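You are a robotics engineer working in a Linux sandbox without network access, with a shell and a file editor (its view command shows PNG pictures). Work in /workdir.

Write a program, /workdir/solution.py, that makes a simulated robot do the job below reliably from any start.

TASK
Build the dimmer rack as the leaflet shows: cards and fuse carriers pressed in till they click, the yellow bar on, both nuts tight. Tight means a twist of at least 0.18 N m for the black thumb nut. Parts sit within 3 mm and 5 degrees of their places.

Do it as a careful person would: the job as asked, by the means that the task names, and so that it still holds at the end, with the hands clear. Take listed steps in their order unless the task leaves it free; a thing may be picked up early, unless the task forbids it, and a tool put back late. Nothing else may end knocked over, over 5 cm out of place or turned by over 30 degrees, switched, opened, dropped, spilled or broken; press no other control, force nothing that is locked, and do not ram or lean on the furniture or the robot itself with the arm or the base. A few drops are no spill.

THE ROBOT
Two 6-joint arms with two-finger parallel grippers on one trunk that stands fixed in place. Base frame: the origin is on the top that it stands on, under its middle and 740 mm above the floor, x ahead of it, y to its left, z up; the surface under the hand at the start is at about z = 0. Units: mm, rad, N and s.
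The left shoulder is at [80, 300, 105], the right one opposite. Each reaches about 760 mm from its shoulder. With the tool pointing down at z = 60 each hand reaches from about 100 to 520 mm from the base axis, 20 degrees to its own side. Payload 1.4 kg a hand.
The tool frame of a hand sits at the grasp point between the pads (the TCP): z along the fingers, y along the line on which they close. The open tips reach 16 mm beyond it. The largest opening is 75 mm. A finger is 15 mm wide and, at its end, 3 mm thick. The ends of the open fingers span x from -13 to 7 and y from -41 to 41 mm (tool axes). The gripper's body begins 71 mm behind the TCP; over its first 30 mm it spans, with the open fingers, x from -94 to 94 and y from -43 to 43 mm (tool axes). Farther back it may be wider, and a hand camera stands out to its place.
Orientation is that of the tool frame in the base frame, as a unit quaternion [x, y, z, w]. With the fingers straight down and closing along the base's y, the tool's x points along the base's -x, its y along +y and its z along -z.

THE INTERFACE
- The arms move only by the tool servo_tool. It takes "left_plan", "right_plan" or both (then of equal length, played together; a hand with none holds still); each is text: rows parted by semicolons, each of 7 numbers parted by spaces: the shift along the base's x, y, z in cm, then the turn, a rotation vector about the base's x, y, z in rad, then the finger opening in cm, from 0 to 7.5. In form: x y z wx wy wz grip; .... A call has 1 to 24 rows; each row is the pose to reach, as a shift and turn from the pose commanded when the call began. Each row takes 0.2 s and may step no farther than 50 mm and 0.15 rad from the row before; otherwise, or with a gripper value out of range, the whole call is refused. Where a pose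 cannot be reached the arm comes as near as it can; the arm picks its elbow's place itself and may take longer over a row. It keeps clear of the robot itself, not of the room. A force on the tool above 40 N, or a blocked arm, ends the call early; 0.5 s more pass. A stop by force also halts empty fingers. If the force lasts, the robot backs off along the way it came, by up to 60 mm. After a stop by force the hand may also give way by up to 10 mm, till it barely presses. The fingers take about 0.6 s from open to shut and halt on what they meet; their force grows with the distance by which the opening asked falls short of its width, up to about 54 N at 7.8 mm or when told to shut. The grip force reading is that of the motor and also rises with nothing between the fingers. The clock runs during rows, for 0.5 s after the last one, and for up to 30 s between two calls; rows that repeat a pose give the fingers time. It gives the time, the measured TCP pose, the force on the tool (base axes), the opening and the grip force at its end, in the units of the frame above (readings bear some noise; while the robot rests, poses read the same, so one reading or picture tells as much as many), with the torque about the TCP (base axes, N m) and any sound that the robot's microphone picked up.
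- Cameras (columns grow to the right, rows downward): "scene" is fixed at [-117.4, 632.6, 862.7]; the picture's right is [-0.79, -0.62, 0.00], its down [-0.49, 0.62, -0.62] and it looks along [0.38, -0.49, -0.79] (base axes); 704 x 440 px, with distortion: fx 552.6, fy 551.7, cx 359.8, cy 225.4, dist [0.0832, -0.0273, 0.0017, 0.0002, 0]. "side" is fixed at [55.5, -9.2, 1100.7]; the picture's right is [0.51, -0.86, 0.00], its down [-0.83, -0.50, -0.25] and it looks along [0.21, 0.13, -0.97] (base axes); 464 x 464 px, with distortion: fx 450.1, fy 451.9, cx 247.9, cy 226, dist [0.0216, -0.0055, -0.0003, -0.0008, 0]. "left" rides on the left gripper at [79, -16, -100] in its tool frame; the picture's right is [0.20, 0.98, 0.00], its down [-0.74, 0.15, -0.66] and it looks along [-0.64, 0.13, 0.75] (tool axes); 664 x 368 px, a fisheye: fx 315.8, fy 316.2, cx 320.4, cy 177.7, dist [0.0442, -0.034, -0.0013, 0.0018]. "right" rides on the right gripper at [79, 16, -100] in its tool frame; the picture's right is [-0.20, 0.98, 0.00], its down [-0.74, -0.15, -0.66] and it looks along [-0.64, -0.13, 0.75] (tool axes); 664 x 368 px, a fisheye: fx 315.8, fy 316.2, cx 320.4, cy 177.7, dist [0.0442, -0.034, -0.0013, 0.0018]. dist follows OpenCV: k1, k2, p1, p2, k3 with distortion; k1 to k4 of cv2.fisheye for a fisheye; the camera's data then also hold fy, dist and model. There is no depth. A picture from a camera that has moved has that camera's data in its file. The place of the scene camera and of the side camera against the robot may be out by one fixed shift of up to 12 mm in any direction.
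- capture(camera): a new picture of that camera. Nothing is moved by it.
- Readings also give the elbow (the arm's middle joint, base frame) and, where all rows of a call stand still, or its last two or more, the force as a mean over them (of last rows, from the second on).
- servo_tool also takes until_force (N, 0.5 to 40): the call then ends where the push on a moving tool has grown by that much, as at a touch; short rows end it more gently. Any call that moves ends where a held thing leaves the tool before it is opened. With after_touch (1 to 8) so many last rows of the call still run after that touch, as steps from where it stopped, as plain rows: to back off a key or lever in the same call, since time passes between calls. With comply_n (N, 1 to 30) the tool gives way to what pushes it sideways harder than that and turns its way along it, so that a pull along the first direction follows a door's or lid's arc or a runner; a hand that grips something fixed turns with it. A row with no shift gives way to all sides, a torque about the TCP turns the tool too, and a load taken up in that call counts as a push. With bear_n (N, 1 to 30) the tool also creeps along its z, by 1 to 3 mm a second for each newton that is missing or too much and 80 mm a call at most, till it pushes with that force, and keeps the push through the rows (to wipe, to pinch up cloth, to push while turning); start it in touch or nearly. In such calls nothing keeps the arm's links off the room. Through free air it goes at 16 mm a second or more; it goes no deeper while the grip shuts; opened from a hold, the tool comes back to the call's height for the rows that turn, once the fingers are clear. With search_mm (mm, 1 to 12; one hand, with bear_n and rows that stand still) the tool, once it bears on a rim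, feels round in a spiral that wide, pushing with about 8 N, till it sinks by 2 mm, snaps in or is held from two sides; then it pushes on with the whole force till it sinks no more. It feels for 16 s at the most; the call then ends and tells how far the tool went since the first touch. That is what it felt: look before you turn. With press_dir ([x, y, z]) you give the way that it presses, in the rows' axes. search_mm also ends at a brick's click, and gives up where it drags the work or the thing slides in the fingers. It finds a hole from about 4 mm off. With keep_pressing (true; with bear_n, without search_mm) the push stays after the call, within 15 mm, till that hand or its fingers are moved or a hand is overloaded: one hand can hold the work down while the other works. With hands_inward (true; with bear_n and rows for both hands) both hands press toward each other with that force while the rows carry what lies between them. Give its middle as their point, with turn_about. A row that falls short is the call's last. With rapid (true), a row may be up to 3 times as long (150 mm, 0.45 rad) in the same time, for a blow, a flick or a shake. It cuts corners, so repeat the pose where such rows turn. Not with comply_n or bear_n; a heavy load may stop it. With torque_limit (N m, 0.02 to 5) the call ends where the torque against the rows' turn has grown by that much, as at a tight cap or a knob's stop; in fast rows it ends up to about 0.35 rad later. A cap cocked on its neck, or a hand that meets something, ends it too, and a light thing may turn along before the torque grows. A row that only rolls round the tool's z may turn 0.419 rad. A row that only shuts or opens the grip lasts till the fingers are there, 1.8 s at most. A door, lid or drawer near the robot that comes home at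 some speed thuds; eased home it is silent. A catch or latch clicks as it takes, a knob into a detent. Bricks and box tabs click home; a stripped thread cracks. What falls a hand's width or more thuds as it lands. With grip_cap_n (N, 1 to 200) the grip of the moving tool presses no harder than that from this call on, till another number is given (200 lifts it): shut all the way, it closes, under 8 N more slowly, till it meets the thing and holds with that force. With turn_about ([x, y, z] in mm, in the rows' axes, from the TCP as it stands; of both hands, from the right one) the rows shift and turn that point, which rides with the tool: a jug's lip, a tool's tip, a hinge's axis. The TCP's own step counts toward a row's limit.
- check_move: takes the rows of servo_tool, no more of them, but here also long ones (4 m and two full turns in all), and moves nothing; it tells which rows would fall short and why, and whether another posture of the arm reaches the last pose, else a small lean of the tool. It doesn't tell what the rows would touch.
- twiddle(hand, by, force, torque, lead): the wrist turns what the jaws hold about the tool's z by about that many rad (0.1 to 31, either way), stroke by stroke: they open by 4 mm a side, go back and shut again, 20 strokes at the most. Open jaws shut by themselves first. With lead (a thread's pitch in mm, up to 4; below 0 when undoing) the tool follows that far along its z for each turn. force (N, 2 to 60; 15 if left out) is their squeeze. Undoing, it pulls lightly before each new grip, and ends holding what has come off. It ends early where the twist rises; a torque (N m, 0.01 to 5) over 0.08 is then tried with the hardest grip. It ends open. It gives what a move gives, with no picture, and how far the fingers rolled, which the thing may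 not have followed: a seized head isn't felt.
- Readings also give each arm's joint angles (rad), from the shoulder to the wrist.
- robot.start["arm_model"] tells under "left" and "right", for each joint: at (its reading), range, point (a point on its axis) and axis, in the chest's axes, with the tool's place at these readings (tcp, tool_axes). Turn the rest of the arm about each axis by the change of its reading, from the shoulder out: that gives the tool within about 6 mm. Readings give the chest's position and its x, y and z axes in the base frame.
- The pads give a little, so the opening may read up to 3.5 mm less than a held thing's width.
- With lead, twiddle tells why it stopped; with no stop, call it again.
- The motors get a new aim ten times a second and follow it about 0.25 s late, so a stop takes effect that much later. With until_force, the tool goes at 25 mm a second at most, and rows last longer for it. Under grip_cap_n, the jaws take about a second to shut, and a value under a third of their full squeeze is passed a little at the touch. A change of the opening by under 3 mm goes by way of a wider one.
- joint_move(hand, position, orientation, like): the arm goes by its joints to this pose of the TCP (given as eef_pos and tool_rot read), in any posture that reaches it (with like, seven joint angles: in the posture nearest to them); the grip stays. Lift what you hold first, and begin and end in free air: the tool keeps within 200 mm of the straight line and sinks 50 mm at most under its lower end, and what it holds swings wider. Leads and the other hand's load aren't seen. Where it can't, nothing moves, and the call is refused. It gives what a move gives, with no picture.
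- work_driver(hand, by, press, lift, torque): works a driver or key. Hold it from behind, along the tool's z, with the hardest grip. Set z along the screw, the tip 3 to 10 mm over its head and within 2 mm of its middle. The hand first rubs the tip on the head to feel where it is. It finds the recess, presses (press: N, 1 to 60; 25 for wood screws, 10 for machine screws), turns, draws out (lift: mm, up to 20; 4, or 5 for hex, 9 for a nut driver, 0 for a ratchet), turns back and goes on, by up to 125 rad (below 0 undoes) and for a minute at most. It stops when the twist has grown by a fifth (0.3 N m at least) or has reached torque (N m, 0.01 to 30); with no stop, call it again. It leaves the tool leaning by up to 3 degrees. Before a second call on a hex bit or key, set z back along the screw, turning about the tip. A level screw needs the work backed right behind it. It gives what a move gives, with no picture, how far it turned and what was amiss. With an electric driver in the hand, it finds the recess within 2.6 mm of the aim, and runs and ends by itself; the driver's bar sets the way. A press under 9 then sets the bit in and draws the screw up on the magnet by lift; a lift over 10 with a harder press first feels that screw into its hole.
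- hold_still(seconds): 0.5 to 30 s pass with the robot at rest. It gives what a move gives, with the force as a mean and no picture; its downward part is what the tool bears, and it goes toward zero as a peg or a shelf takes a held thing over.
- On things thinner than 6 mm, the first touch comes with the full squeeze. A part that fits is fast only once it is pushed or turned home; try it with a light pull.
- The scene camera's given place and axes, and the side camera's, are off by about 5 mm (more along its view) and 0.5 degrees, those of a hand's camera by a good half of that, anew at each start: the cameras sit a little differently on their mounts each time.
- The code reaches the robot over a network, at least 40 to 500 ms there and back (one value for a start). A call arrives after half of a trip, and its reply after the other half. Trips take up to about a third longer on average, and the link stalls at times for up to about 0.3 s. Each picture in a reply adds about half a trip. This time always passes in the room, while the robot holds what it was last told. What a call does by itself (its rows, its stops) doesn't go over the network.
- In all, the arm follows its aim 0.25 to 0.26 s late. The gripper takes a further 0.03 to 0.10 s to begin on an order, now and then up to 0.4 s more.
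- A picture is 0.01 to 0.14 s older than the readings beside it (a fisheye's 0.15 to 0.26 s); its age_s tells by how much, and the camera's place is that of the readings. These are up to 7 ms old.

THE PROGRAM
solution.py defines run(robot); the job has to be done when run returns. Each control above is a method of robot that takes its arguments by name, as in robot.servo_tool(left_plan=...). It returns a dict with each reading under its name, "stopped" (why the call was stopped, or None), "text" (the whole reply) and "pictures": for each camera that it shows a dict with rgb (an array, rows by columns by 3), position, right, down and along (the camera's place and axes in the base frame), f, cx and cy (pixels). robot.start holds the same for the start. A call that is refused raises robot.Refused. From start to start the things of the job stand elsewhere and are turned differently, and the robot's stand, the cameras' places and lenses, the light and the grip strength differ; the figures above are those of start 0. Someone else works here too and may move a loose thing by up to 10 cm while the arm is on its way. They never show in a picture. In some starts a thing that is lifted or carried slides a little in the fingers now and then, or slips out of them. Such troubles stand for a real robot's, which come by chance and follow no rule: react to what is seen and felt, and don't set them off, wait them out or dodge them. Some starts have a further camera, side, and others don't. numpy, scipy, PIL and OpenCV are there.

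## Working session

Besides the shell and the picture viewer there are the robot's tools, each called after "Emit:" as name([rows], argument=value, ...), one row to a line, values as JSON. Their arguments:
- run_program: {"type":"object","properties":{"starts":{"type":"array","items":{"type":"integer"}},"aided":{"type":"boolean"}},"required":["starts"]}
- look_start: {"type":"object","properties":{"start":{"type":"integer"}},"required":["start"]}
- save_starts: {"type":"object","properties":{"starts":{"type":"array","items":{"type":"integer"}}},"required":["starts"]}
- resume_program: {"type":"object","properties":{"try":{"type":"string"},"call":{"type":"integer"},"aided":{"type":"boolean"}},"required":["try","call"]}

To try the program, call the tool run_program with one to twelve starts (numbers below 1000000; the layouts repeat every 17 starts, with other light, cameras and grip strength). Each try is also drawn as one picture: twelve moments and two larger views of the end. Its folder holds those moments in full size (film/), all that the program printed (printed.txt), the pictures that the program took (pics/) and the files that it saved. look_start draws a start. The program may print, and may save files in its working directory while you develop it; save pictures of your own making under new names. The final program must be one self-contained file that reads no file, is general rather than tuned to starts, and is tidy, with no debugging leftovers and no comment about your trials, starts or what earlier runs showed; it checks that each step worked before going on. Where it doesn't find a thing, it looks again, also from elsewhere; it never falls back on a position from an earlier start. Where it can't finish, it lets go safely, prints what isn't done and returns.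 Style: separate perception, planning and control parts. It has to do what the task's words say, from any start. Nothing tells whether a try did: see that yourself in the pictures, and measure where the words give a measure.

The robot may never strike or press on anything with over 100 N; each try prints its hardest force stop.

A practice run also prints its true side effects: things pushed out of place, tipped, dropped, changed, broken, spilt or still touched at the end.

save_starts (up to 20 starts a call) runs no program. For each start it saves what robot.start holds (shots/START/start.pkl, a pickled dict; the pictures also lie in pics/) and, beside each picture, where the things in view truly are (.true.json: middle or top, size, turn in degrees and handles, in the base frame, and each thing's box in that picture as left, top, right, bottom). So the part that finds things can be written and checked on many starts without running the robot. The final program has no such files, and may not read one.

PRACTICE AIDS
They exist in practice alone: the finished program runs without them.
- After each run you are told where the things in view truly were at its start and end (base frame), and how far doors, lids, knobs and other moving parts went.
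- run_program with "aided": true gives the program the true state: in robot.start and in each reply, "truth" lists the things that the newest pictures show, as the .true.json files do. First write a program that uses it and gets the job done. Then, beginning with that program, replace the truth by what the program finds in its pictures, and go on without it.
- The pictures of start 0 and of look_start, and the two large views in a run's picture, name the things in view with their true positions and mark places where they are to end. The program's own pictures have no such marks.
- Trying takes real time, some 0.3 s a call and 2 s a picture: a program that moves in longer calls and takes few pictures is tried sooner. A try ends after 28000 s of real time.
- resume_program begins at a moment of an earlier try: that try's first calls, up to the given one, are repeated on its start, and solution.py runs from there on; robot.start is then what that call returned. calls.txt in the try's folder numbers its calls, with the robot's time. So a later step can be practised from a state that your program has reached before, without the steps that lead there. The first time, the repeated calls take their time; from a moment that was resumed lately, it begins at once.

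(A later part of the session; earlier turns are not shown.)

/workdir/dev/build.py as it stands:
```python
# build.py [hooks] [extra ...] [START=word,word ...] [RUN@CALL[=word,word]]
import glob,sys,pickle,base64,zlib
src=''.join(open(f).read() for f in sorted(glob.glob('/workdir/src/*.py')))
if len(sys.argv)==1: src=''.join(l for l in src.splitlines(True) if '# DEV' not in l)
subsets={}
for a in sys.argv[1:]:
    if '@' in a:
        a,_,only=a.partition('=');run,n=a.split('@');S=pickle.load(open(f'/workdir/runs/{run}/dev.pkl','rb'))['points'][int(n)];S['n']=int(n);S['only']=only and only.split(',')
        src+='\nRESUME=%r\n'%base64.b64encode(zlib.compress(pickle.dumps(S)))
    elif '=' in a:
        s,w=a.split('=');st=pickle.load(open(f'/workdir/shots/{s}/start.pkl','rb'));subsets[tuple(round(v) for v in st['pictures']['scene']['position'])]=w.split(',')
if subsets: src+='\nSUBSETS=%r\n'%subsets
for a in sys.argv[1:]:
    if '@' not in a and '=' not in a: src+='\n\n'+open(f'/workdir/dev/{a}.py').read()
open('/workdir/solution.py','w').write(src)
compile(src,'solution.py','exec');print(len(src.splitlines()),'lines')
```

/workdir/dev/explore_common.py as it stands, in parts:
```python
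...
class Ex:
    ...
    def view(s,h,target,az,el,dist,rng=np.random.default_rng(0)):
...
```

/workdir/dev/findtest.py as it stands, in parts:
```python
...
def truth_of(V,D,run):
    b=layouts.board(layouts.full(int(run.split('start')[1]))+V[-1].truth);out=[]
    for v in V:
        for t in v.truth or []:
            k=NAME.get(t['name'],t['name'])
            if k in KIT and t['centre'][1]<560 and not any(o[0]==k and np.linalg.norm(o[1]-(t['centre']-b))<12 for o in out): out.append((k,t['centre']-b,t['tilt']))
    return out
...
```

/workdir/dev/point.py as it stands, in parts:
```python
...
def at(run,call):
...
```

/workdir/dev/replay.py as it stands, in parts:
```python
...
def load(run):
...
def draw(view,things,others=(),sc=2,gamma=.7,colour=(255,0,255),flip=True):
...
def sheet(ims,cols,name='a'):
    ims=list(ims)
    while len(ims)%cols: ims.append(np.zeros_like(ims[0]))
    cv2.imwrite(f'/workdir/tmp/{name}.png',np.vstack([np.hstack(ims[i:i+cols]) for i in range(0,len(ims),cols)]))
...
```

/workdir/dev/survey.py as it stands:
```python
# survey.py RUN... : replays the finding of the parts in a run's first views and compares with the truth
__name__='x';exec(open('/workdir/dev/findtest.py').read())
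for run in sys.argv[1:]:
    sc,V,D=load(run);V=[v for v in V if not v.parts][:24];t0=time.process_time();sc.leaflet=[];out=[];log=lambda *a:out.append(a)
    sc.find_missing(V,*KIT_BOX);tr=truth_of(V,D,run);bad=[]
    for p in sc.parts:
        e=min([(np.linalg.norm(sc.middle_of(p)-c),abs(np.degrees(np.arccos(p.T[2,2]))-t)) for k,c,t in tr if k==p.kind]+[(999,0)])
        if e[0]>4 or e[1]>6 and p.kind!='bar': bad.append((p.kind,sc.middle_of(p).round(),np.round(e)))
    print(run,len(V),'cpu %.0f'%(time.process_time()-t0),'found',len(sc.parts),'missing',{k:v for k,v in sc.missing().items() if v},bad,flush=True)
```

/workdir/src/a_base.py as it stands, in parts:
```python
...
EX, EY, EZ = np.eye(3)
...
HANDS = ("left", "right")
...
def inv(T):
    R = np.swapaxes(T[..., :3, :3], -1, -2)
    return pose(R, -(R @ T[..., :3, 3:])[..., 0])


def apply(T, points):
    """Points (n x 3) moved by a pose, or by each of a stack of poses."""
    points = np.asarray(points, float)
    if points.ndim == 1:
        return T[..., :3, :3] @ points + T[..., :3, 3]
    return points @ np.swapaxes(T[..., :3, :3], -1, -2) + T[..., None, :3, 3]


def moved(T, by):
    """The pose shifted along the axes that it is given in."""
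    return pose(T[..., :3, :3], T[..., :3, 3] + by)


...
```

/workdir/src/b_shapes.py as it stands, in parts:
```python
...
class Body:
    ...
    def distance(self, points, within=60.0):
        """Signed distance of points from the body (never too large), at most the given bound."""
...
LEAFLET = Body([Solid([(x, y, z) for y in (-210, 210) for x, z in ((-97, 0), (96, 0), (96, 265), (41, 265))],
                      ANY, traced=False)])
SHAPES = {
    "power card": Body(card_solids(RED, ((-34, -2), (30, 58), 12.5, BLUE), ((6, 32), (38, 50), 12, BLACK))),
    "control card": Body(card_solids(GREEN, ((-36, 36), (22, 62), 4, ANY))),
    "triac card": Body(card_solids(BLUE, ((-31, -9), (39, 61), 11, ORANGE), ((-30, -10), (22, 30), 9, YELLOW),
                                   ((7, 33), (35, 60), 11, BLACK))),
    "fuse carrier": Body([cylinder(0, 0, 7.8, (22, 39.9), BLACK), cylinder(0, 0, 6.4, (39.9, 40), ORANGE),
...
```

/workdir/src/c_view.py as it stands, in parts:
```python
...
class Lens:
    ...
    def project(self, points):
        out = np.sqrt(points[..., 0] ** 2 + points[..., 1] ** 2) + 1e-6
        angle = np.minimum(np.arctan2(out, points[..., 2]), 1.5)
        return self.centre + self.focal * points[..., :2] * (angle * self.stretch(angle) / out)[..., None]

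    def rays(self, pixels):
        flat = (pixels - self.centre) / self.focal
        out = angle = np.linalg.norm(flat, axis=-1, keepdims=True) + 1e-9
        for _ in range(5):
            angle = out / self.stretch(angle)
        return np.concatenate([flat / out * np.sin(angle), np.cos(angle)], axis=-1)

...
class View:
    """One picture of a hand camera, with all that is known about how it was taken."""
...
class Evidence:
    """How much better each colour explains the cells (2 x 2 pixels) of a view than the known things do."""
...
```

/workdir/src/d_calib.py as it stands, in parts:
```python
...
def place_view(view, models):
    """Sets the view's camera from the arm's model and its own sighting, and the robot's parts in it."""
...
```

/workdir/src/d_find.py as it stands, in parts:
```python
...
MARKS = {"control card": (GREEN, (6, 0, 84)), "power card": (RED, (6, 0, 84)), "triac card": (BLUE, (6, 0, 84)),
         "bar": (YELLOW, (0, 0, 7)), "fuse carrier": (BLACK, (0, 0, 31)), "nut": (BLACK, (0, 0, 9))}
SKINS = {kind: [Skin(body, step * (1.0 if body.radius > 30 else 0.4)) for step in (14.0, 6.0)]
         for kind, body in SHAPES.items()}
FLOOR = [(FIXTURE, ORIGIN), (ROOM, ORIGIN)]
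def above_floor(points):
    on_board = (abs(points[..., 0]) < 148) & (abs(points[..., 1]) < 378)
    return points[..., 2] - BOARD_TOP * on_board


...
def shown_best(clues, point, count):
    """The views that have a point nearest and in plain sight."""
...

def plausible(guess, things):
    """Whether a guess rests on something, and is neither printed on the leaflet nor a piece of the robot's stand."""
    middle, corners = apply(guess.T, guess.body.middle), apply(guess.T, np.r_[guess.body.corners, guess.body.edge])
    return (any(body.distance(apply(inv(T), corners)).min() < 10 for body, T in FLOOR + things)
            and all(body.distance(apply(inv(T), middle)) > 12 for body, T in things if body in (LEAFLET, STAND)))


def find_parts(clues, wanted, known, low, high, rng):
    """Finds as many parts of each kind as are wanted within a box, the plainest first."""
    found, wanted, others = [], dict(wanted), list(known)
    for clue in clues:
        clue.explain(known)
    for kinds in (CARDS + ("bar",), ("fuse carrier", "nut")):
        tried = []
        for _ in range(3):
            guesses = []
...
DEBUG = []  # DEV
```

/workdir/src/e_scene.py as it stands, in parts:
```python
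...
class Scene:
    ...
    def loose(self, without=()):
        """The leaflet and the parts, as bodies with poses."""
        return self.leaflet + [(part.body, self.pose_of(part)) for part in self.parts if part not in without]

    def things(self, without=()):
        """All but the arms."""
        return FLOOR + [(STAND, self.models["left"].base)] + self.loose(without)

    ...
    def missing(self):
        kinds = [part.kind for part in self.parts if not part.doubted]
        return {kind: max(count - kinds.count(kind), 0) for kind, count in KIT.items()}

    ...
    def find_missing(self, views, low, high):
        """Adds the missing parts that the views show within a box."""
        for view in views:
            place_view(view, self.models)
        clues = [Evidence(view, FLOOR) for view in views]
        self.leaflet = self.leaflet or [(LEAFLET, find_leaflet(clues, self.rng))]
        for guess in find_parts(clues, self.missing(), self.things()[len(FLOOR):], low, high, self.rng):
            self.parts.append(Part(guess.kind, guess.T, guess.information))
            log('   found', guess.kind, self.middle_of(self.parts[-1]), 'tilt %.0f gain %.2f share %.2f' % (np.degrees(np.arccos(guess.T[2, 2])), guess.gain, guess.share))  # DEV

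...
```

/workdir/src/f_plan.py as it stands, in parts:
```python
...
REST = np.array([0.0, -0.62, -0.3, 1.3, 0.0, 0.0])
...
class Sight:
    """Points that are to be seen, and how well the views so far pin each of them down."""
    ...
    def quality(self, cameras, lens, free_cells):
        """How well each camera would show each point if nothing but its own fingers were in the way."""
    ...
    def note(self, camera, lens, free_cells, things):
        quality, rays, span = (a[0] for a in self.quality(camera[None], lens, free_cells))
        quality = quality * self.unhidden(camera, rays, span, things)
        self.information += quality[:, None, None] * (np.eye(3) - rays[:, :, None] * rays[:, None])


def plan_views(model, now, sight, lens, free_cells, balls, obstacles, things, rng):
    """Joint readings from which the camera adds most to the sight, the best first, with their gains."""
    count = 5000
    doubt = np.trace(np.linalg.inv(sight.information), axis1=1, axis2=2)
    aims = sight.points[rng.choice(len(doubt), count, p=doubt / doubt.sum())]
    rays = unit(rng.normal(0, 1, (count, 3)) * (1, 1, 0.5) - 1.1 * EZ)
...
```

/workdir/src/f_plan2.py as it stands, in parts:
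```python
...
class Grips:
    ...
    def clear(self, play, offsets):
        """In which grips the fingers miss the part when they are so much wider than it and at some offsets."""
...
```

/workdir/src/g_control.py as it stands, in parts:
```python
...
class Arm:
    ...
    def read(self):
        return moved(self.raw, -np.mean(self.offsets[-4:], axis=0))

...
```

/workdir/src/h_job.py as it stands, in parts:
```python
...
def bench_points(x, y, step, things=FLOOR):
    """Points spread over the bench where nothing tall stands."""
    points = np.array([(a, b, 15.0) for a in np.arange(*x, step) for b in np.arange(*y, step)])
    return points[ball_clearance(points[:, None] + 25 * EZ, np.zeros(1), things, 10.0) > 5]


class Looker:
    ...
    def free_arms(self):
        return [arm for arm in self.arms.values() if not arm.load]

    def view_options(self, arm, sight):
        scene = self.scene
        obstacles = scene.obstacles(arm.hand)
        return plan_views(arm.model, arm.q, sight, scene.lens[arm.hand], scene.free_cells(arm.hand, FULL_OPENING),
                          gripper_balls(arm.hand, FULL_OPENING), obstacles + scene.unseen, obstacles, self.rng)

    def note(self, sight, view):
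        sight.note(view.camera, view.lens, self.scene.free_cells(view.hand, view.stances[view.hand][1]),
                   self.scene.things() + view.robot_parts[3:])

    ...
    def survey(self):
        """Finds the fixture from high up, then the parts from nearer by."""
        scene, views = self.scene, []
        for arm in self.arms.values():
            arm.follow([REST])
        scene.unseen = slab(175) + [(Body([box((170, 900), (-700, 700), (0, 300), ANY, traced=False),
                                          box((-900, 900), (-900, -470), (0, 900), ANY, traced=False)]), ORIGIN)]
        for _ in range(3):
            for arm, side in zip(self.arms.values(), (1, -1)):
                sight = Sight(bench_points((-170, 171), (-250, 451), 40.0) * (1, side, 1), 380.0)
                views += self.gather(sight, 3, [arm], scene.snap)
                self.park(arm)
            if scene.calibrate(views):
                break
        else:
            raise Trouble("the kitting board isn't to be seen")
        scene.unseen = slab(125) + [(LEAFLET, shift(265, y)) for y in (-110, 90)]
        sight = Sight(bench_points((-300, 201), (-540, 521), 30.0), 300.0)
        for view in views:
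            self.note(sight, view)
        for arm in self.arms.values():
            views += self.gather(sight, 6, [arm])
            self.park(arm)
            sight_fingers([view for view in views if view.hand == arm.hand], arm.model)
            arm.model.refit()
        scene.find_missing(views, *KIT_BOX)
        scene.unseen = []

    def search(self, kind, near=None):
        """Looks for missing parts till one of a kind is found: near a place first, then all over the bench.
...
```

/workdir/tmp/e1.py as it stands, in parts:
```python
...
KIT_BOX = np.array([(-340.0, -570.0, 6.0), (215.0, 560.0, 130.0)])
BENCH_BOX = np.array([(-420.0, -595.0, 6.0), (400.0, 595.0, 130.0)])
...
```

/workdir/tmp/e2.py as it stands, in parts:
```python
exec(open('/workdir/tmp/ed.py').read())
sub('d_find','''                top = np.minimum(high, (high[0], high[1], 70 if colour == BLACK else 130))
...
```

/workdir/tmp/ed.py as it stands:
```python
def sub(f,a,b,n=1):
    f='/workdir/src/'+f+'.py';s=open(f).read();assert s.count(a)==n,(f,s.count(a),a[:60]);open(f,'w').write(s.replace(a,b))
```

```bash
cd /workdir; cat > tmp/s1.py <<'EOF'
__name__='x';exec(open('/workdir/dev/findtest.py').read())
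for run,p in (('027_start3413',(-261,-129)),('025_start1703',(16,-120))):
    sc,V,D=load(run);V=[v for v in V if not v.parts][:24];sc.leaflet=[];DEBUG.clear()
    sc.find_missing(V,*KIT_BOX)
    for i,r in enumerate(DEBUG):
        for g in sorted([g for g in r if np.linalg.norm(g[1][:2]-p)<25],key=lambda g:-g[-1])[:8]: print(i,*g)
EOF
OMP_NUM_THREADS=1 python3 tmp/s1.py | grep -v "card\|bar"
```

```text
   found nut [-137.92 -324.5    15.5 ] tilt 2 gain 2.15 share 0.86
   found fuse carrier [-104.51 -381.92   11.6 ] tilt 102 gain 1.83 share 0.79
   found fuse carrier [-207.13 -379.05   20.59] tilt 4 gain 1.44 share 0.89
   found nut [-261.29 -128.53   13.08] tilt 173 gain 1.61 share 0.77
   found fuse carrier [-168.35 -142.09   21.14] tilt 2 gain 1.23 share 0.83
1 nut [-262. -129.    8.] 1 1.63 0.92 502 8.1
1 nut [-262. -129.    8.] 2 1.59 0.91 504 7.8
1 nut [-262. -129.    9.] 20 1.61 0.81 512 6.6
1 nut [-261. -129.   13.] 173 1.61 0.77 517 6.2
1 nut [-260. -129.    8.] 21 1.69 0.75 447 5.9
1 nut [-263. -129.    9.] 31 1.58 0.75 511 5.8
1 nut [-261. -128.   13.] 161 1.6 0.71 525 5.4
1 nut [-263. -129.    9.] 34 1.51 0.73 518 5.4
   found nut [  25.05 -340.48   15.74] tilt 1 gain 2.13 share 0.95
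   found fuse carrier [-154.24 -411.06   20.21] tilt 1 gain 1.44 share 0.85
   found fuse carrier [ -42.15 -321.09   28.55] tilt 1 gain 1.27 share 0.84
   found fuse carrier [ -93.14 -237.97   28.69] tilt 1 gain 1.15 share 0.88
   found nut [  15.74 -120.03   12.81] tilt 91 gain 1.32 share 0.64
1 nut [  16. -120.   13.] 91 1.32 0.64 214 3.2
1 nut [  17. -124.   19.] 84 1.45 0.59 249 3.1
1 nut [  17. -123.   16.] 87 1.34 0.47 234 2.1
1 nut [  13. -127.   23.] 83 1.31 0.44 280 1.9
1 nut [  18. -123.   16.] 95 1.3 0.45 226 1.9
1 nut [  15. -123.   16.] 127 1.03 0.48 242 1.8
1 nut [  12. -126.   24.] 85 1.33 0.41 272 1.7
1 fuse carrier [  26. -115.   25.] 116 1.4 0.41 177 1.6
```

```bash
cd /workdir; cat > tmp/e3.py <<'EOF'
exec(open('/workdir/tmp/ed.py').read())
s=open('/workdir/src/d_find.py').read();a=s.index('def plausible');b=s.index('def find_parts')
s=s[:a]+'''def plausible(guess, things):
    """Whether a guess rests on something and hasn't sunk into it. The leaflet's pictures of parts don't."""
    points = apply(guess.T, np.r_[guess.body.corners, guess.body.edge])
    return above_floor(points * (1.03, 1.01, 1)).min() > -5 and any(
        body.distance(apply(inv(T), points)).min() < 9 for body, T in FLOOR + things if body is not LEAFLET)


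'''+s[b:];open('/workdir/src/d_find.py','w').write(s)
sub('e_scene','self.things()[len(FLOOR):], low','self.loose(), low')
EOF
python3 tmp/e3.py; export OMP_NUM_THREADS=1 OPENBLAS_NUM_THREADS=1; (python3 dev/survey.py $(ls runs | grep -E "^025") > tmp/f1.txt 2>&1 & python3 dev/survey.py $(ls runs | grep -E "^027") > tmp/f2.txt 2>&1; wait); cat tmp/f1.txt tmp/f2.txt | cut -c1-150 | grep -v "missing {} \[\]"; ls runs | grep -E "^02[012]"
```

```text
025_start1701 18 cpu 32 found 11 missing {} [('triac card', array([-165.,   42.,   31.]), array([418.,   0.])), ('triac card', array([-186., -220.,   
025_start1703 18 cpu 45 found 11 missing {} [('nut', array([  19., -115.,   15.]), array([ 62., 177.]))]
025_start1705 18 cpu 49 found 10 missing {'fuse carrier': 1} []
025_start1710 18 cpu 47 found 10 missing {'fuse carrier': 1} []
025_start1714 18 cpu 34 found 11 missing {} [('triac card', array([-223.,  222.,   60.]), array([8., 1.]))]
027_start3403 18 cpu 53 found 10 missing {'nut': 1} []
027_start3405 18 cpu 51 found 10 missing {'fuse carrier': 1} []
027_start3410 18 cpu 44 found 10 missing {'fuse carrier': 1} []
027_start3414 18 cpu 31 found 11 missing {} [('triac card', array([-225.,  222.,   59.]), array([9., 1.]))]
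020_start0
020_start1
020_start10
020_start11
020_start2
020_start3
020_start4
020_start5
020_start6
020_start7
020_start8
020_start9
021_start0
021_start1
021_start2
021_start3
022_start34
022_start36
022_start38
022_start39
022_start40
022_start43
022_start45
022_start46
022_start47
022_start48
022_start49
022_start50
```

```bash
cd /workdir; cat > tmp/e4.py <<'EOF'
s=open('/workdir/src/d_find.py').read();a=s.index('def plausible');b=s.index('def find_parts')
s=s[:a]+'''def plausible(guess, things):
    """Whether a guess rests on something without being sunk in it. The leaflet's pictures of parts don't."""
    skin = SKINS[guess.kind][1]
    away = np.min([body.distance(apply(inv(T) @ guess.T, skin.points))
                   for body, T in FLOOR + things if body is not LEAFLET], axis=0)
    return away.min() < 9 and np.mean(away[skin.colours == MARKS[guess.kind][0]] < -2) < 0.1


'''+s[b:];open('/workdir/src/d_find.py','w').write(s)
EOF
python3 tmp/e4.py; export OMP_NUM_THREADS=1 OPENBLAS_NUM_THREADS=1; (timeout 570 python3 dev/survey.py 025_start1703 $(ls runs | grep -E "^020") > tmp/f1.txt 2>&1 & timeout 570 python3 dev/survey.py $(ls runs | grep -E "^022") > tmp/f2.txt 2>&1; wait); wc -l tmp/f1.txt tmp/f2.txt; cat tmp/f1.txt tmp/f2.txt | cut -c1-150 | grep -v "missing {} \[\]"
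```

```text
  13 tmp/f1.txt
  12 tmp/f2.txt
  25 total
025_start1703 18 cpu 51 found 10 missing {'nut': 1} []
020_start10 18 cpu 49 found 10 missing {'fuse carrier': 1} []
020_start5 18 cpu 58 found 9 missing {'triac card': 1, 'fuse carrier': 1} [('nut', array([   1., -330.,   16.]), array([1., 6.]))]
022_start43 18 cpu 67 found 9 missing {'fuse carrier': 1, 'nut': 1} [('control card', array([  80., -238.,   27.]), array([12.,  5.])), ('fuse carrier
022_start47 18 cpu 31 found 11 missing {} [('nut', array([-138., -325.,   16.]), array([1., 8.]))]
022_start48 18 cpu 37 found 10 missing {'triac card': 1} []
```

```bash
cd /workdir; grep "022_start43" tmp/f2.txt; for r in 020_start5 022_start43 022_start48; do echo $r; grep "found" runs/$r/dev.txt | cut -c1-110 | head -12 | grep -v "bar"; done; cat > tmp/s1.py <<'EOF'
__name__='x';exec(open('/workdir/dev/findtest.py').read())
_p=plausible
def plausible(guess,things):
    ok=_p(guess,things);skin = SKINS[guess.kind][1]
    away = np.min([body.distance(apply(inv(T) @ guess.T, skin.points)) for body, T in FLOOR + things if body is not LEAFLET], axis=0)
    sunk=np.mean(away[skin.colours == MARKS[guess.kind][0]] < -2)
    if not ok or sunk>.02 or away.min()>3: print('  PL',ok,guess.kind,apply(guess.T,guess.body.middle),'%.2f %.2f'%(guess.gain,guess.share),'min %.1f sunk %.2f'%(away.min(),sunk))
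    return ok
log=lambda *a:0
for run in sys.argv[1:]:
    sc,V,D=load(run);V=[v for v in V if not v.parts][:24];sc.leaflet=[];DEBUG.clear();print(run)
    sc.find_missing(V,*KIT_BOX)
EOF
export OMP_NUM_THREADS=1; python3 tmp/s1.py 020_start5 022_start48 > tmp/f1.txt & python3 tmp/s1.py 022_start43 > tmp/f2.txt; wait; cat tmp/f1.txt tmp/f2.txt
```

```text
022_start43 18 cpu 67 found 9 missing {'fuse carrier': 1, 'nut': 1} [('control card', array([  80., -238.,   27.]), array([12.,  5.])), ('fuse carrier', array([ -12., -340.,   22.]), array([7., 1.]))]
020_start5
[261 c51 v18 cpu33]    found triac card [-199.74 -193.45   15.63] tilt 85 gain 2.32 share 0.90
[261 c51 v18 cpu33]    found triac card [ -5.26 188.69  60.7 ] tilt 2 gain 2.18 share 0.85
[261 c51 v18 cpu33]    found control card [  44.21 -180.16   44.05] tilt 128 gain 2.26 share 0.75
[261 c51 v18 cpu33]    found power card [  2.21 285.31  34.99] tilt 69 gain 1.83 share 0.77
[261 c51 v18 cpu33]    found triac card [-30.88 358.27  19.05] tilt 89 gain 2.24 share 0.81
[261 c51 v18 cpu33]    found nut [  62.2  -305.25   15.66] tilt 1 gain 2.03 share 0.91
[261 c51 v18 cpu33]    found nut [   1.11 -329.58   15.81] tilt 3 gain 1.99 share 0.89
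[261 c51 v18 cpu33]    found fuse carrier [-180.01 -392.75   20.79] tilt 3 gain 1.39 share 0.85
[261 c51 v18 cpu33]    found fuse carrier [-161.13  -43.83   20.82] tilt 0 gain 1.17 share 0.83
[2535 c592 v181 cpu152]    found fuse carrier [ -41.06 -134.84   16.52] tilt 91 gain 1.97 share 0.71
022_start43
[248 c50 v18 cpu34]    found triac card [-137.04   48.6    39.85] tilt 40 gain 2.33 share 0.87
[248 c50 v18 cpu34]    found triac card [-21.38 313.33  40.36] tilt 79 gain 2.33 share 0.82
[248 c50 v18 cpu34]    found power card [-248.56  214.54   13.3 ] tilt 88 gain 2.26 share 0.81
[248 c50 v18 cpu34]    found triac card [-147.32  -99.55   34.75] tilt 72 gain 2.22 share 0.74
[248 c50 v18 cpu34]    found control card [  78.41 -234.21   31.98] tilt 79 gain 1.91 share 0.57
[248 c50 v18 cpu34]    found nut [ 96.16 -54.14  15.69] tilt 0 gain 1.18 share 0.75
[248 c50 v18 cpu34]    found fuse carrier [ -76.95 -246.8    29.19] tilt 179 gain 0.78 share 0.74
[330 c67 v26 cpu42]    found nut [  46.76 -325.09   16.14] tilt 2 gain 2.02 share 0.85
[330 c67 v26 cpu42]    found fuse carrier [ -14.78 -342.75   29.41] tilt 2 gain 1.32 share 0.85
[330 c67 v26 cpu42]    found fuse carrier [  26.78 -179.44   29.75] tilt 2 gain 1.11 share 0.83
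[1410 c337 v101 cpu161]    found fuse carrier [ -36.91 -179.14   28.58] tilt 180 gain 1.59 share 0.83
022_start48
[250 c52 v18 cpu23]    found power card [-22.96 319.77  34.42] tilt 78 gain 2.39 share 0.87
[250 c52 v18 cpu23]    found triac card [127.35  27.88  18.82] tilt 90 gain 2.37 share 0.87
[250 c52 v18 cpu23]    found triac card [  -4.94 -191.4    60.49] tilt 2 gain 2.35 share 0.87
[250 c52 v18 cpu23]    found control card [  89.81 -285.7    16.05] tilt 81 gain 2.14 share 0.87
[250 c52 v18 cpu23]    found triac card [-225.07  221.76   60.16] tilt 4 gain 1.63 share 0.76
[250 c52 v18 cpu23]    found nut [-146.24 -180.31   15.92] tilt 1 gain 1.92 share 0.94
[250 c52 v18 cpu23]    found fuse carrier [-211.2   -39.3    20.36] tilt 1 gain 1.32 share 0.86
[250 c52 v18 cpu23]    found fuse carrier [  -9.94 -308.39   28.64] tilt 0 gain 1.23 share 0.84
[250 c52 v18 cpu23]    found nut [-162.2  -308.71    9.4 ] tilt 8 gain 1.53 share 0.64
[250 c52 v18 cpu23]    found fuse carrier [-198.8  -177.26   20.47] tilt 1 gain 0.98 share 0.83
[1002 c257 v75 cpu55]    found triac card [-193.33  190.18   12.88] tilt 80 gain 2.14 share 0.89
020_start5
022_start48
  PL False triac card [-225.13  221.66   60.13] 1.65 0.76 min 10.0 sunk 0.00
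  PL False triac card [-225.13  221.68   60.12] 1.64 0.76 min 9.9 sunk 0.00
  PL False triac card [-225.24  221.67   60.2 ] 1.36 0.69 min 9.3 sunk 0.00
  PL False triac card [-225.27  221.67   60.2 ] 1.36 0.69 min 9.2 sunk 0.00
  PL False triac card [-225.13  221.67   60.11] 1.64 0.76 min 9.9 sunk 0.00
  PL False triac card [-225.13  221.66   60.11] 1.64 0.76 min 9.9 sunk 0.00
  PL False triac card [-225.12  221.66   60.12] 1.65 0.76 min 9.9 sunk 0.00
  PL False triac card [-225.23  221.67   60.18] 1.37 0.68 min 9.2 sunk 0.00
  PL False triac card [-224.4   235.01   60.68] 1.28 0.59 min 10.5 sunk 0.00
  PL False triac card [-223.7   244.27   60.88] 0.91 0.55 min 10.0 sunk 0.00
  PL False triac card [-225.12  221.67   60.11] 1.64 0.76 min 9.9 sunk 0.00
  PL False triac card [-225.14  221.66   60.12] 1.63 0.76 min 9.9 sunk 0.00
  PL False triac card [-225.13  221.67   60.12] 1.65 0.76 min 9.9 sunk 0.00
  PL False triac card [-225.22  221.67   60.16] 1.36 0.69 min 9.2 sunk 0.00
  PL False triac card [-224.2   237.3    60.86] 1.03 0.59 min 9.8 sunk 0.00
022_start43
```

```bash
cd /workdir; cat > tmp/s2.py <<'EOF'
__name__='x';exec(open('/workdir/dev/findtest.py').read())
run='027_start3414'
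sc,V,D=load(run);V=V[:18]
for t in truth_of(V,D,run): print(t)
print([t for v in V for t in v.truth if t['name']=='triac card'][:3])
v=D['views'][18];parts=v['parts'];k,T=[(k,T) for k,T in parts if k=='triac card' and T[0,3]<-200][0];print(T)
clues=shown_best([Evidence(v,FLOOR) for v in V],apply(T,(0,0,60)),4)
ims=[]
for c in clues:
    im=draw(c.view,[(SHAPES[k],T)],FLOOR,sc=3,flip=False);p=(c.view.lens.project(apply(inv(c.view.camera),apply(T,(0,0,50))))*3).astype(int)
    im=cv2.copyMakeBorder(im,300,300,300,300,0);ims.append(im[p[1]+50:p[1]+550,p[0]+50:p[0]+550][::-1,::-1])
sheet(ims,2)
EOF
python3 tmp/s2.py; grep -n "triac" runs/027_start3414/dev.txt | grep "route\|TROUBLE\|gripped\|found" | cut -c1-170
```

```text
('bar', array([-120.,  252.,   23.]), 0)
('power card', array([-23., 320.,  34.]), 79)
('triac card', array([-217.,  226.,   61.]), 4)
('control card', array([  90., -285.,   16.]), 81)
('triac card', array([  -5., -191.,   60.]), 2)
('triac card', array([127.,  28.,  19.]), 90)
('fuse carrier', array([-211.,  -39.,   20.]), 0)
('fuse carrier', array([ -10., -308.,   28.]), 0)
('fuse carrier', array([-199., -177.,   20.]), 0)
('nut', array([-161., -308.,   11.]), 49)
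('nut', array([-146., -180.,   16.]), 0)
[{'name': 'triac card', 'centre': [108.0, 191.0, 61.0], 'size': [26.0, 112.0, 100.0], 'yaw': -136.0, 'tilt': 4, 'foot_top_z': [9.0, 113.0]}, {'name': 'triac card', 'centre': [320.0, -226.0, 60.0], 'size': [26.0, 112.0, 100.0], 'yaw': -90.0, 'tilt': 2, 'foot_top_z': [10.0, 111.0]}, {'name': 'triac card', 'centre': [452.0, -7.0, 19.0], 'size': [26.0, 112.0, 100.0], 'yaw': 95.0, 'tilt': 90, 'foot_top_z': [4.0, 33.0]}]
[[  -0.06    1.      0.07 -228.33]
 [  -1.     -0.06   -0.04  224.5 ]
 [  -0.04   -0.07    1.      9.88]
 [   0.      0.      0.      1.  ]]
48:[274 c52 v18 cpu31]    found triac card [  -4.99 -191.44   60.46] tilt 2 gain 2.26 share 0.87
51:[274 c52 v18 cpu31]    found triac card [-224.74  222.48   59.71] tilt 5 gain 1.62 share 0.79
52:[274 c52 v18 cpu31]    found triac card [127.4   27.92  19.03] tilt 90 gain 2.40 share 0.86
275:[641 c182 v53 cpu48]   route triac card [  -4.99 -191.44   60.46] pick right fit the triac card in slot 2 cost 1.5 w11@[ 9.  0. 92.] z[ 0.5  0.  -0.9] x[-0.9  0.  -0.
288:[654 c189 v54 cpu48]       gripped triac card width 11.2 gap 11.1 off [-0.42  0.19  0.96  0.1  -0.1  -0.2 ]
293:[658 c191 v55 cpu48]   route triac card [  -7.55 -192.04   95.92] held right fit the triac card in slot 2 cost 0.6 w11@[ 8. -0. 92.] z[ 0.5  0.  -0.9] x[-0.9 -0.  -0.
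337:[742 c216 v65 cpu53]   route triac card [127.4   27.92  19.03] pick right pass the triac card in slot 4 cost 5.8 w2@[-43.  10.  79.] z[ 0.3 -1.   0. ] x[ 1.   0.3 -0.
357:[763 c227 v66 cpu53]       gripped triac card width 2.0 gap 1.5 off [ 1.6   1.97 -1.72 -0.4   0.33  0.37]
362:[768 c229 v67 cpu54]   route triac card [126.46  26.44  51.87] held right pass the triac card in slot 4 cost 4.3 w2@[-44.  14.  78.] z[ 0.2 -1.   0. ] x[1.  0.2 0. ] 
383:[804 c243 v69 cpu54]       gripped triac card width 11.2 gap 11.3 off [ 0.84  0.26 -0.19  0.12 -0.14 -0.26]
389:[809 c246 v70 cpu55]   route triac card [ 70.78 180.47 166.05] held left fit the triac card in slot 4 cost 0.9 w11@[ 9. -0. 90.] z[ 0.6 -0.  -0.8] x[-0.8  0.  -0.6] F
436:[914 c274 v80 cpu59]   route triac card [-224.74  222.48   59.71] pick right pass the triac card in slot 5 cost 6.4 w11@[20.  0. 91.] z[-0.9  0.  -0.5] x[ 0.5  0.  -0
443:[927 c279 v81 cpu59] TROUBLE the triac card isn't where it was 
467:[979 c300 v88 cpu63]    found triac card [-182.99  206.71   14.25] tilt 76 gain 2.16 share 0.88
469:[981 c300 v88 cpu65]   route triac card [-182.99  206.71   14.25] pick right pass the triac card in slot 5 cost 5.7 w2@[ 46. -10.  79.] z[-0.3  1.   0. ] x[ 1.   0.3 
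482:[996 c307 v89 cpu66]       gripped triac card width 2.0 gap 1.5 off [-0.67 -1.13  0.02 -0.28 -0.16 -0.11]
487:[1002 c309 v90 cpu66]   route triac card [-184.37  202.6    38.55] held right pass the triac card in slot 5 cost 4.1 w2@[ 46. -12.  80.] z[-0.2  1.   0. ] x[ 1.   0.2
510:[1035 c323 v92 cpu67]       gripped triac card width 11.2 gap 11.3 off [ 0.74  0.4   0.55 -0.38  0.11 -0.25]
516:[1041 c326 v93 cpu67]   route triac card [-140.06  -24.36  204.22] held left fit the triac card in slot 5 cost 1.2 w11@[10.  0. 89.] z[ 0.8  0.  -0.6] x[-0.6 -0.  -0.
```

View /workdir/tmp/a.png

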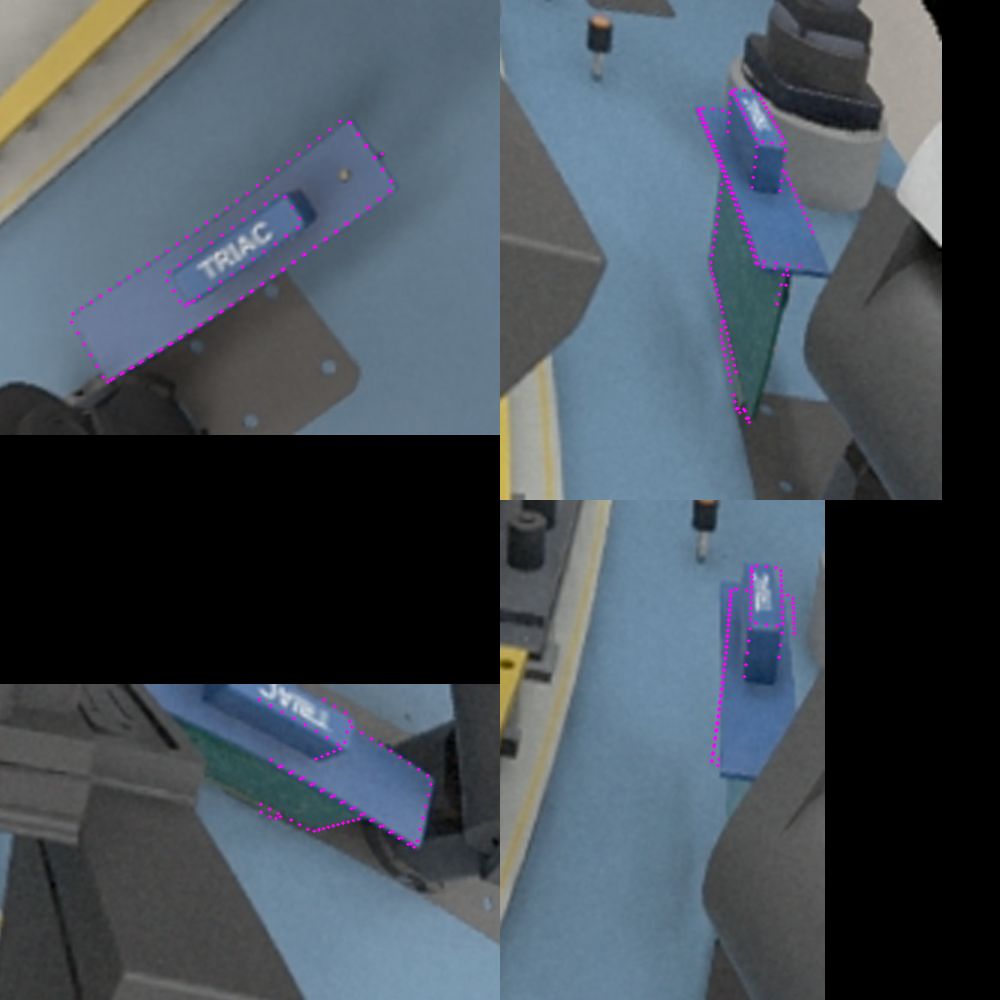

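```bash
cd /workdir; cat > tmp/e4.py <<'EOF'
exec(open('/workdir/tmp/ed.py').read())
s=open('/workdir/src/d_find.py').read();a=s.index('def plausible');b=s.index('def find_parts')
s=s[:a]+'''def plausible(guess, things):
    """Whether a guess rests on something without being sunk in it. The leaflet's pictures of parts don't."""
    skin = SKINS[guess.kind][1]
    lowered = moved(guess.T, -np.outer((0, 3, 6, 9), EZ))
    away = np.min([body.distance(apply(inv(T) @ lowered, skin.points))
                   for body, T in FLOOR + things if body is not LEAFLET], axis=0)
    return away[1:].min() < 1 and np.mean(away[0, skin.colours == MARKS[guess.kind][0]] < -2) < 0.1


'''+s[b:];open('/workdir/src/d_find.py','w').write(s)
sub('e_scene','self.loose(), low','self.things()[len(FLOOR):], low')
s=open('/workdir/tmp/s1.py').read().replace("""for body, T in FLOOR + things if body is not LEAFLET], axis=0)""","""for body, T in FLOOR + things if body is not LEAFLET], axis=0)""");open('/workdir/tmp/s1.py','w').write(s)
EOF
python3 tmp/e4.py; export OMP_NUM_THREADS=1; python3 tmp/s1.py 027_start3414 022_start48 027_start3413 025_start1703 025_start1710 > tmp/f1.txt & python3 tmp/s1.py 020_start{0,1,2,3,4,6,7,8,9} 027_start3412 025_start1715 025_start1716 > tmp/f2.txt; wait; cat tmp/f1.txt tmp/f2.txt
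```

```text
027_start3414
  PL True triac card [-224.82  222.25   59.33] 1.58 0.79 min 8.0 sunk 0.00
022_start48
  PL True triac card [-225.15  221.68   60.11] 1.64 0.77 min 7.2 sunk 0.00
027_start3413
025_start1703
  PL False nut [  15.74 -120.03   12.81] 1.32 0.64 min -5.5 sunk 0.31
  PL False nut [  19.15 -115.13   14.72] 1.47 0.75 min -5.5 sunk 0.26
  PL False nut [  18.91 -115.07   12.64] 1.55 0.73 min -5.5 sunk 0.47
  PL False nut [  18.98 -115.22   19.74] 1.76 0.63 min -9.2 sunk 0.41
  PL False nut [  20.23 -115.79   14.61] 1.54 0.64 min -9.2 sunk 0.42
025_start1710
020_start0
020_start1
020_start2
020_start3
020_start4
020_start6
020_start7
020_start8
020_start9
027_start3412
025_start1715
025_start1716
```

```bash
cd /workdir; sed -i 's/np.outer((0, 3, 6, 9), EZ)/np.outer((0, 4, 8, 12), EZ)/' src/d_find.py; grep -n "c39[0-9] " runs/027_start3404/dev.txt | cut -c1-160 | head; python3 dev/build.py hooks 027_start3404@391
```

```text
653:[1141 c390 v113 cpu81]     servo_tool left {'left_plan': 6} t 767.0 F [0.97, -1.61, 0.34] Mz 0.05 gap 74.8 0.1  
654:[1143 c391 v114 cpu81]       look left share 0.87 off [0.61 1.06 0.82 0.07 0.08 0.14]
655:[1143 c391 v114 cpu81]       locate fuse carrier gain 1.49 share 0.74 cells 206 by [ 0.14 -0.3  -0.24  0.2  -0.89  0.14]
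656:[1143 c391 v114 cpu81] CHECKPOINT fuse carrier 3
657:[1144 c391 v114 cpu82]   route fuse carrier [  65.84 -336.05   53.73] held right fit fuse carrier 3 cost 0.8 w16@[ 1.  0. 33.] z[-0.6 -0.  -0.8] x[-0.8  0. 
658:[1148 c392 v114 cpu82]     servo_tool left {'left_plan': 22} t 773.2 F [0.08, -0.64, 0.48] Mz 0.03 gap 74.8 0.2  
659:[1151 c393 v114 cpu82]     servo_tool right {'right_plan': 24} t 776.0 F [-0.3, 0.2, -0.2] Mz 0.0 gap 0.0 33.3 stopped in row 9 (right hand): the held thing
660:[1151 c393 v114 cpu82] TROUBLE the fuse carrier has slipped out 
661:[1152 c393 v114 cpu82]       no room to open right 0.0 75.0
662:[1154 c394 v114 cpu83]     servo_tool right {'right_plan': 16} t 780.0 F [0.12, 0.97, -0.38] Mz -0.03 gap 0.0 34.2  
2761 lines
```

Emit:
resume_program(try="027_start3404", call=391, aided=true)

```text
start 3404: the program ran to its end; ended at 1505 s after 319 calls; force stops 0; side effects: none; picture: runs/028_start3404/film.png
truly, at the start (base frame, mm): locking bar middle [255.0, 267.0, 23.0], turned -90.0 degrees; power card middle [143.0, 151.0, 12.0], turned 152.0 degrees; triac card middle [373.0, 364.0, 20.0], turned 145.0 degrees; control card middle [244.0, -359.0, 28.0], turned 42.0 degrees; triac card middle [320.0, -158.0, 39.0], turned -93.0 degrees; triac card middle [452.0, 337.0, 34.0], turned -1.0 degrees; fuse carrier middle [473.0, -68.0, 28.0], turned 173.0 degrees; fuse carrier middle [148.0, -286.0, 8.0], turned -113.0 degrees; fuse carrier middle [195.0, -214.0, 20.0], turned 90.0 degrees; black thumb nut middle [358.0, -299.0, 16.0], turned -55.0 degrees; black thumb nut middle [183.0, -59.0, 8.0], turned 43.0 degrees; dimmer rack case middle [325.0, 15.0, 66.0], turned -90.0 degrees; rack kitting board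 middle [375.0, 15.0, 22.0], turned -90.0 degrees; leaflet middle [652.0, -45.0, 133.0], turned -93.0 degrees
truly, at the end (base frame, mm): locking bar middle [306.0, 16.0, 108.0], turned -90.0 degrees; power card middle [350.0, 75.0, 73.0], turned -90.0 degrees; triac card middle [350.0, -15.0, 72.0], turned -90.0 degrees; control card middle [350.0, 15.0, 72.0], turned -90.0 degrees; triac card middle [350.0, -45.0, 73.0], turned -90.0 degrees; triac card middle [350.0, 45.0, 72.0], turned -90.0 degrees; fuse carrier middle [262.0, 15.0, 50.0], turned -173.0 degrees; fuse carrier middle [262.0, -35.0, 50.0], turned -118.0 degrees; fuse carrier middle [263.0, 65.0, 50.0], turned 160.0 degrees; black thumb nut middle [306.0, -89.0, 121.0], turned 21.0 degrees; black thumb nut middle [307.0, 119.0, 121.0], turned -56.0 degrees
The rack is built.
calls 710 views 63 cpu 39 real 2746
```

```bash
cd /workdir; grep "found\|TROUBLE\|route\|drag\|no room" runs/028_start3404/dev.txt | cut -c1-170 | head -20
```

```text
[1094 c391 v0 cpu4]   route fuse carrier [  65.84 -336.05   53.73] held right fit fuse carrier 3 cost 0.8 w16@[ 1.  0. 33.] z[-0.6 -0.  -0.8] x[-0.8  0.   0.6] False [-11
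[1108 c393 v0 cpu4] TROUBLE the fuse carrier has slipped out 
[1108 c393 v0 cpu5]       no room to open right 0.0 75.0
[1166 c410 v7 cpu14]    found fuse carrier [  78.17 -319.07   16.52] tilt 92 gain 1.45 share 0.78
[1166 c410 v7 cpu15]   route fuse carrier [  78.17 -319.07   16.52] pick right fit fuse carrier 3 cost 2.6 w16@[ 1.  0. 32.] z[-0.7  0.  -0.7] x[ 0.7  0.  -0.7] False [-1
[1186 c417 v8 cpu16] TROUBLE the fingers didn't get the fuse carrier 
[1207 c425 v11 cpu19]   route fuse carrier [  78.04 -318.99   16.74] pick right fit fuse carrier 3 cost 2.6 w16@[ 1.  0. 32.] z[-0.7  0.  -0.7] x[-0.7  0.   0.7] False [-
[1236 c437 v13 cpu21]   route fuse carrier [  77.06 -318.35   50.09] held right fit fuse carrier 3 cost 1.1 w16@[-1. -1. 32.] z[ 0.6  0.4 -0.7] x[0.6 0.4 0.7] False [-120
[1376 c460 v21 cpu24]   route bar [-120.    252.45   23.  ] pick left fit the bar cost 1.2 w14@[0. 1. 9.] z[ 0.  -0.3 -0.9] x[ 0.   0.9 -0.3] False [-68.     4.79 120.66]
[1409 c472 v23 cpu25]   route bar [-121.77  253.41   60.67] held left fit the bar cost 0.9 w14@[0. 1. 8.] z[ 0.  -0.3 -0.9] x[-0.   0.9 -0.3] False [-67.87   4.86 119.97]
[1531 c499 v33 cpu30]   route nut [-192.24  -74.3     8.01] pick left fit nut 1 cost 1.0 w26@[-0.  0. 10.] z[-0.3  0.  -1. ] x[ 1.   0.  -0.3] False [-68.67 107.   132.66
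[1558 c511 v35 cpu30]   route nut [-191.62  -72.83   43.42] held left fit nut 1 cost 0.4 w26@[ 0. -1.  9.] z[-0.1  0.2 -1. ] x[ 0.5 -0.8 -0.3] False [-68.11 108.02 131.4 
[2179 c603 v47 cpu35]   route nut [ -16.85 -314.17   15.75] pick right fit nut 2 cost 1.0 w26@[-0.  0. 10.] z[-0.3  0.  -1. ] x[ 1.   0.  -0.3] False [ -68.67 -107.    13
[2203 c613 v49 cpu36]   route nut [ -17.15 -314.98   48.46] held right fit nut 2 cost 0.3 w26@[-1.  0. 11.] z[ 0.2 -0.1 -1. ] x[-0.8  0.5 -0.3] False [ -69.   -107.96  13
```

```bash
cd /workdir; cat > tmp/s3.py <<'EOF'
exec(open('/workdir/dev/point.py').read())
job,sc,D=at('027_start3404',445);_,V,_=load('027_start3404')
print(sc.missing())
n=len(sc.parts)
for a,b in ((117,137),(137,153),(153,169),(217,233),(303,319),(319,335)):
    t0=time.process_time();del sc.parts[n:];print(a,b);sc.find_missing(V[a:b],*BENCH_BOX);print('  cpu %.0f'%(time.process_time()-t0))
del sc.parts[n:]
# coverage of the search's views
class FakeView: pass
def gather(sight,count,arms,take=None):
    out=[]
    for _ in range(count):
        g,h,q=max(((gain,arm.hand,q) for arm in arms for gain,q in job.view_options(arm,sight)[:1]),key=lambda o:o[0])
        v=View(None,sc.lens[h],h,{k:((q if k==h else REST),75.) for k in HANDS});place_view(v,sc.models);out.append(v);job.note(sight,v)
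    return out
job.gather=gather;allv=[]
def fm(views,low,high):
    s=Sight(bench_points(*BENCH_BOX.T[:2],50.,sc.things()),280.)
    for v in views: job.note(s,v)
    d=np.linalg.eigvalsh(s.information)[:,0]-.25
    print(len(views),'views');xs=np.unique(s.points[:,0]);ys=np.unique(s.points[:,1]);G={(p[0],p[1]):e for p,e in zip(s.points,d)}
    if len(views)>10:
      for x in xs[::-1]: print('%5d '%x+''.join(' ' if (x,y) not in G else str(min(9,int(G[x,y]*10))) for y in ys[::-1]))
sc.find_missing=fm
try: job.search('fuse carrier',np.array([50,-300,100.]))
except Trouble as e: print(e)
EOF
OMP_NUM_THREADS=1 python3 tmp/s3.py
```

```text
{'control card': 0, 'power card': 0, 'triac card': 0, 'bar': 0, 'fuse carrier': 1, 'nut': 0}
117 137
   found fuse carrier [ 233.68 -328.99    8.2 ] tilt 91 gain 1.87 share 0.84
  cpu 13
137 153
   found fuse carrier [ 233.2  -328.51    8.54] tilt 94 gain 1.63 share 0.79
  cpu 22
153 169
   found fuse carrier [ 233.25 -328.8     8.27] tilt 89 gain 1.98 share 0.88
  cpu 10
217 233
   found fuse carrier [ 232.56 -329.18    9.15] tilt 99 gain 1.55 share 0.82
  cpu 10
303 319
   found fuse carrier [ 234.74 -328.62    6.91] tilt 88 gain 1.78 share 0.82
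  cpu 19
319 335
   found fuse carrier [ 233.34 -328.34    8.71] tilt 91 gain 2.22 share 0.83
  cpu 10
4 views
12 views
  380 000000000        000000
  330 000000000        000000
  280 00000000         000000
  230 00000000         111100
  180 00000000000000010033210
  130 00001100000001245444311
   80 00001200000000268875200
   30 000123310     079974200
  -20 001256530   0 004676200
  -70 123455432   0 022898510
 -120 1234000000   0168007520
 -170 11117765322223539754211
 -220 01103654321234553342321
 -270 01110002321111112202210
 -320 00000  0021111110  0000
 -370 00000000000  0000000000
 -420 00000000000  0000000000
20 views
  380 000000000        000000
  330 000000000        000000
  280 00000112         011111
  230 00001234         223211
  180 01112345432101354144311
  130 12223355543223488655311
   80 01335655633224599996310
   30 013577774     099997410
  -20 013686764   0 068989400
  -70 123555556   0 172999510
 -120 1245000000   0599007620
 -170 11259996447667969855211
 -220 01256997436868997342321
 -270 01123332632895999312210
 -320 00100  0132295992  0320
 -370 00000000001  6453000000
 -420 00000000000  0012100000
28 views
  380 000011000        000000
  330 000111110        000000
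  280 00112233         011111
  230 11123455         223211
  180 23334676543433354155322
  130 24567786655555589776421
   80 13589966746556699997310
   30 137999885     099999510
  -20 126998986   0 069999520
  -70 249978978   0 198999622
 -120 2489000000   0599408732
 -170 24289999779899999975642
 -220 23369999758999999742642
 -270 22244454865999999312322
 -320 00110  0255596992  0332
 -370 00000000001  7663000321
 -420 00000000000  0112103320
a fuse carrier is nowhere to be seen
```

```bash
cd /workdir; cat > tmp/e5.py <<'EOF'
exec(open('/workdir/tmp/ed.py').read())
sub('f_plan','''        self.information += quality[:, None, None] * (np.eye(3) - rays[:, :, None] * rays[:, None])
''','''        self.information += quality[:, None, None] * (np.eye(3) - rays[:, :, None] * rays[:, None])

    def drop_seen(self):
        """Keeps only the points that have hardly been seen so far."""
        seen = np.trace(self.information, axis1=1, axis2=2)
        kept = seen < seen.min() + 0.6
        self.points, self.information = self.points[kept], self.information[kept]
''')
sub('h_job','''                    self.note(sight, view)
                views += self.gather(sight, count, self.free_arms())''','''                    self.note(sight, view)
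                sight.drop_seen()
                views += self.gather(sight, count, self.free_arms())''')
EOF
python3 tmp/e5.py; sed -i 's/^for a,b in .*:$/for a,b in ():/' tmp/s3.py; OMP_NUM_THREADS=1 python3 tmp/s3.py | tail -38
```

```text
 -420 00000000000  0000000000
20 views
  380 000000000        000000
  330 000000000        000000
  280 00001110         000100
  230 00111111         000100
  180 01112222322111112200100
  130 01223334312111123331210
   80 01234433102112023455400
   30 012345631     023455411
  -20 012356560   0 013316530
  -70 012345563   0 000447711
 -120 0121000000   0030007322
 -170 12430556677422365575232
 -220 45342444475423334642021
 -270 43210046544432210102211
 -320 30011  3423310000  1311
 -370 23231321220  0000010000
 -420 10142101100  0000000000
28 views
  380 000121110        000000
  330 001113221        000000
  280 00012343         000100
  230 00113456         000100
  180 01116765554111112200100
  130 01249987512111123331210
   80 01258956202112023555400
   30 012357962     034555411
  -20 012356560   0 034316530
  -70 012345563   0 202447711
 -120 0121000000   0260008322
 -170 12430556677422575576232
 -220 45342444475436655753122
 -270 43210046544565621113311
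 -320 30011  3424666511  1311
 -370 23231321231  1210020000
 -420 10243201200  0000000000
a fuse carrier is nowhere to be seen
```

```bash
cd /workdir; sed -i 's/d=np.linalg.eigvalsh(s.information)\[:,0\]-.25/d=(np.trace(s.information,axis1=1,axis2=2)-.75)\/2/' tmp/s3.py; OMP_NUM_THREADS=1 python3 tmp/s3.py | tail -19
```

```text
28 views
  380 899999999        034543
  330 999999999        156643
  280 99899999         788644
  230 99999999         995764
  180 99999999999859999996764
  130 99999999996978999999986
   80 79999999988999999999987
   30 699999999     999999997
  -20 999999999   0 599999999
  -70 999999999   0 989999999
 -120 9999000000   0998909999
 -170 99999999999999999999999
 -220 99999999999999999999999
 -270 99999999999999999999999
 -320 99999  9999999999  9999
 -370 99999969999  9999699957
 -420 99999539996  7669714045
a fuse carrier is nowhere to be seen
```

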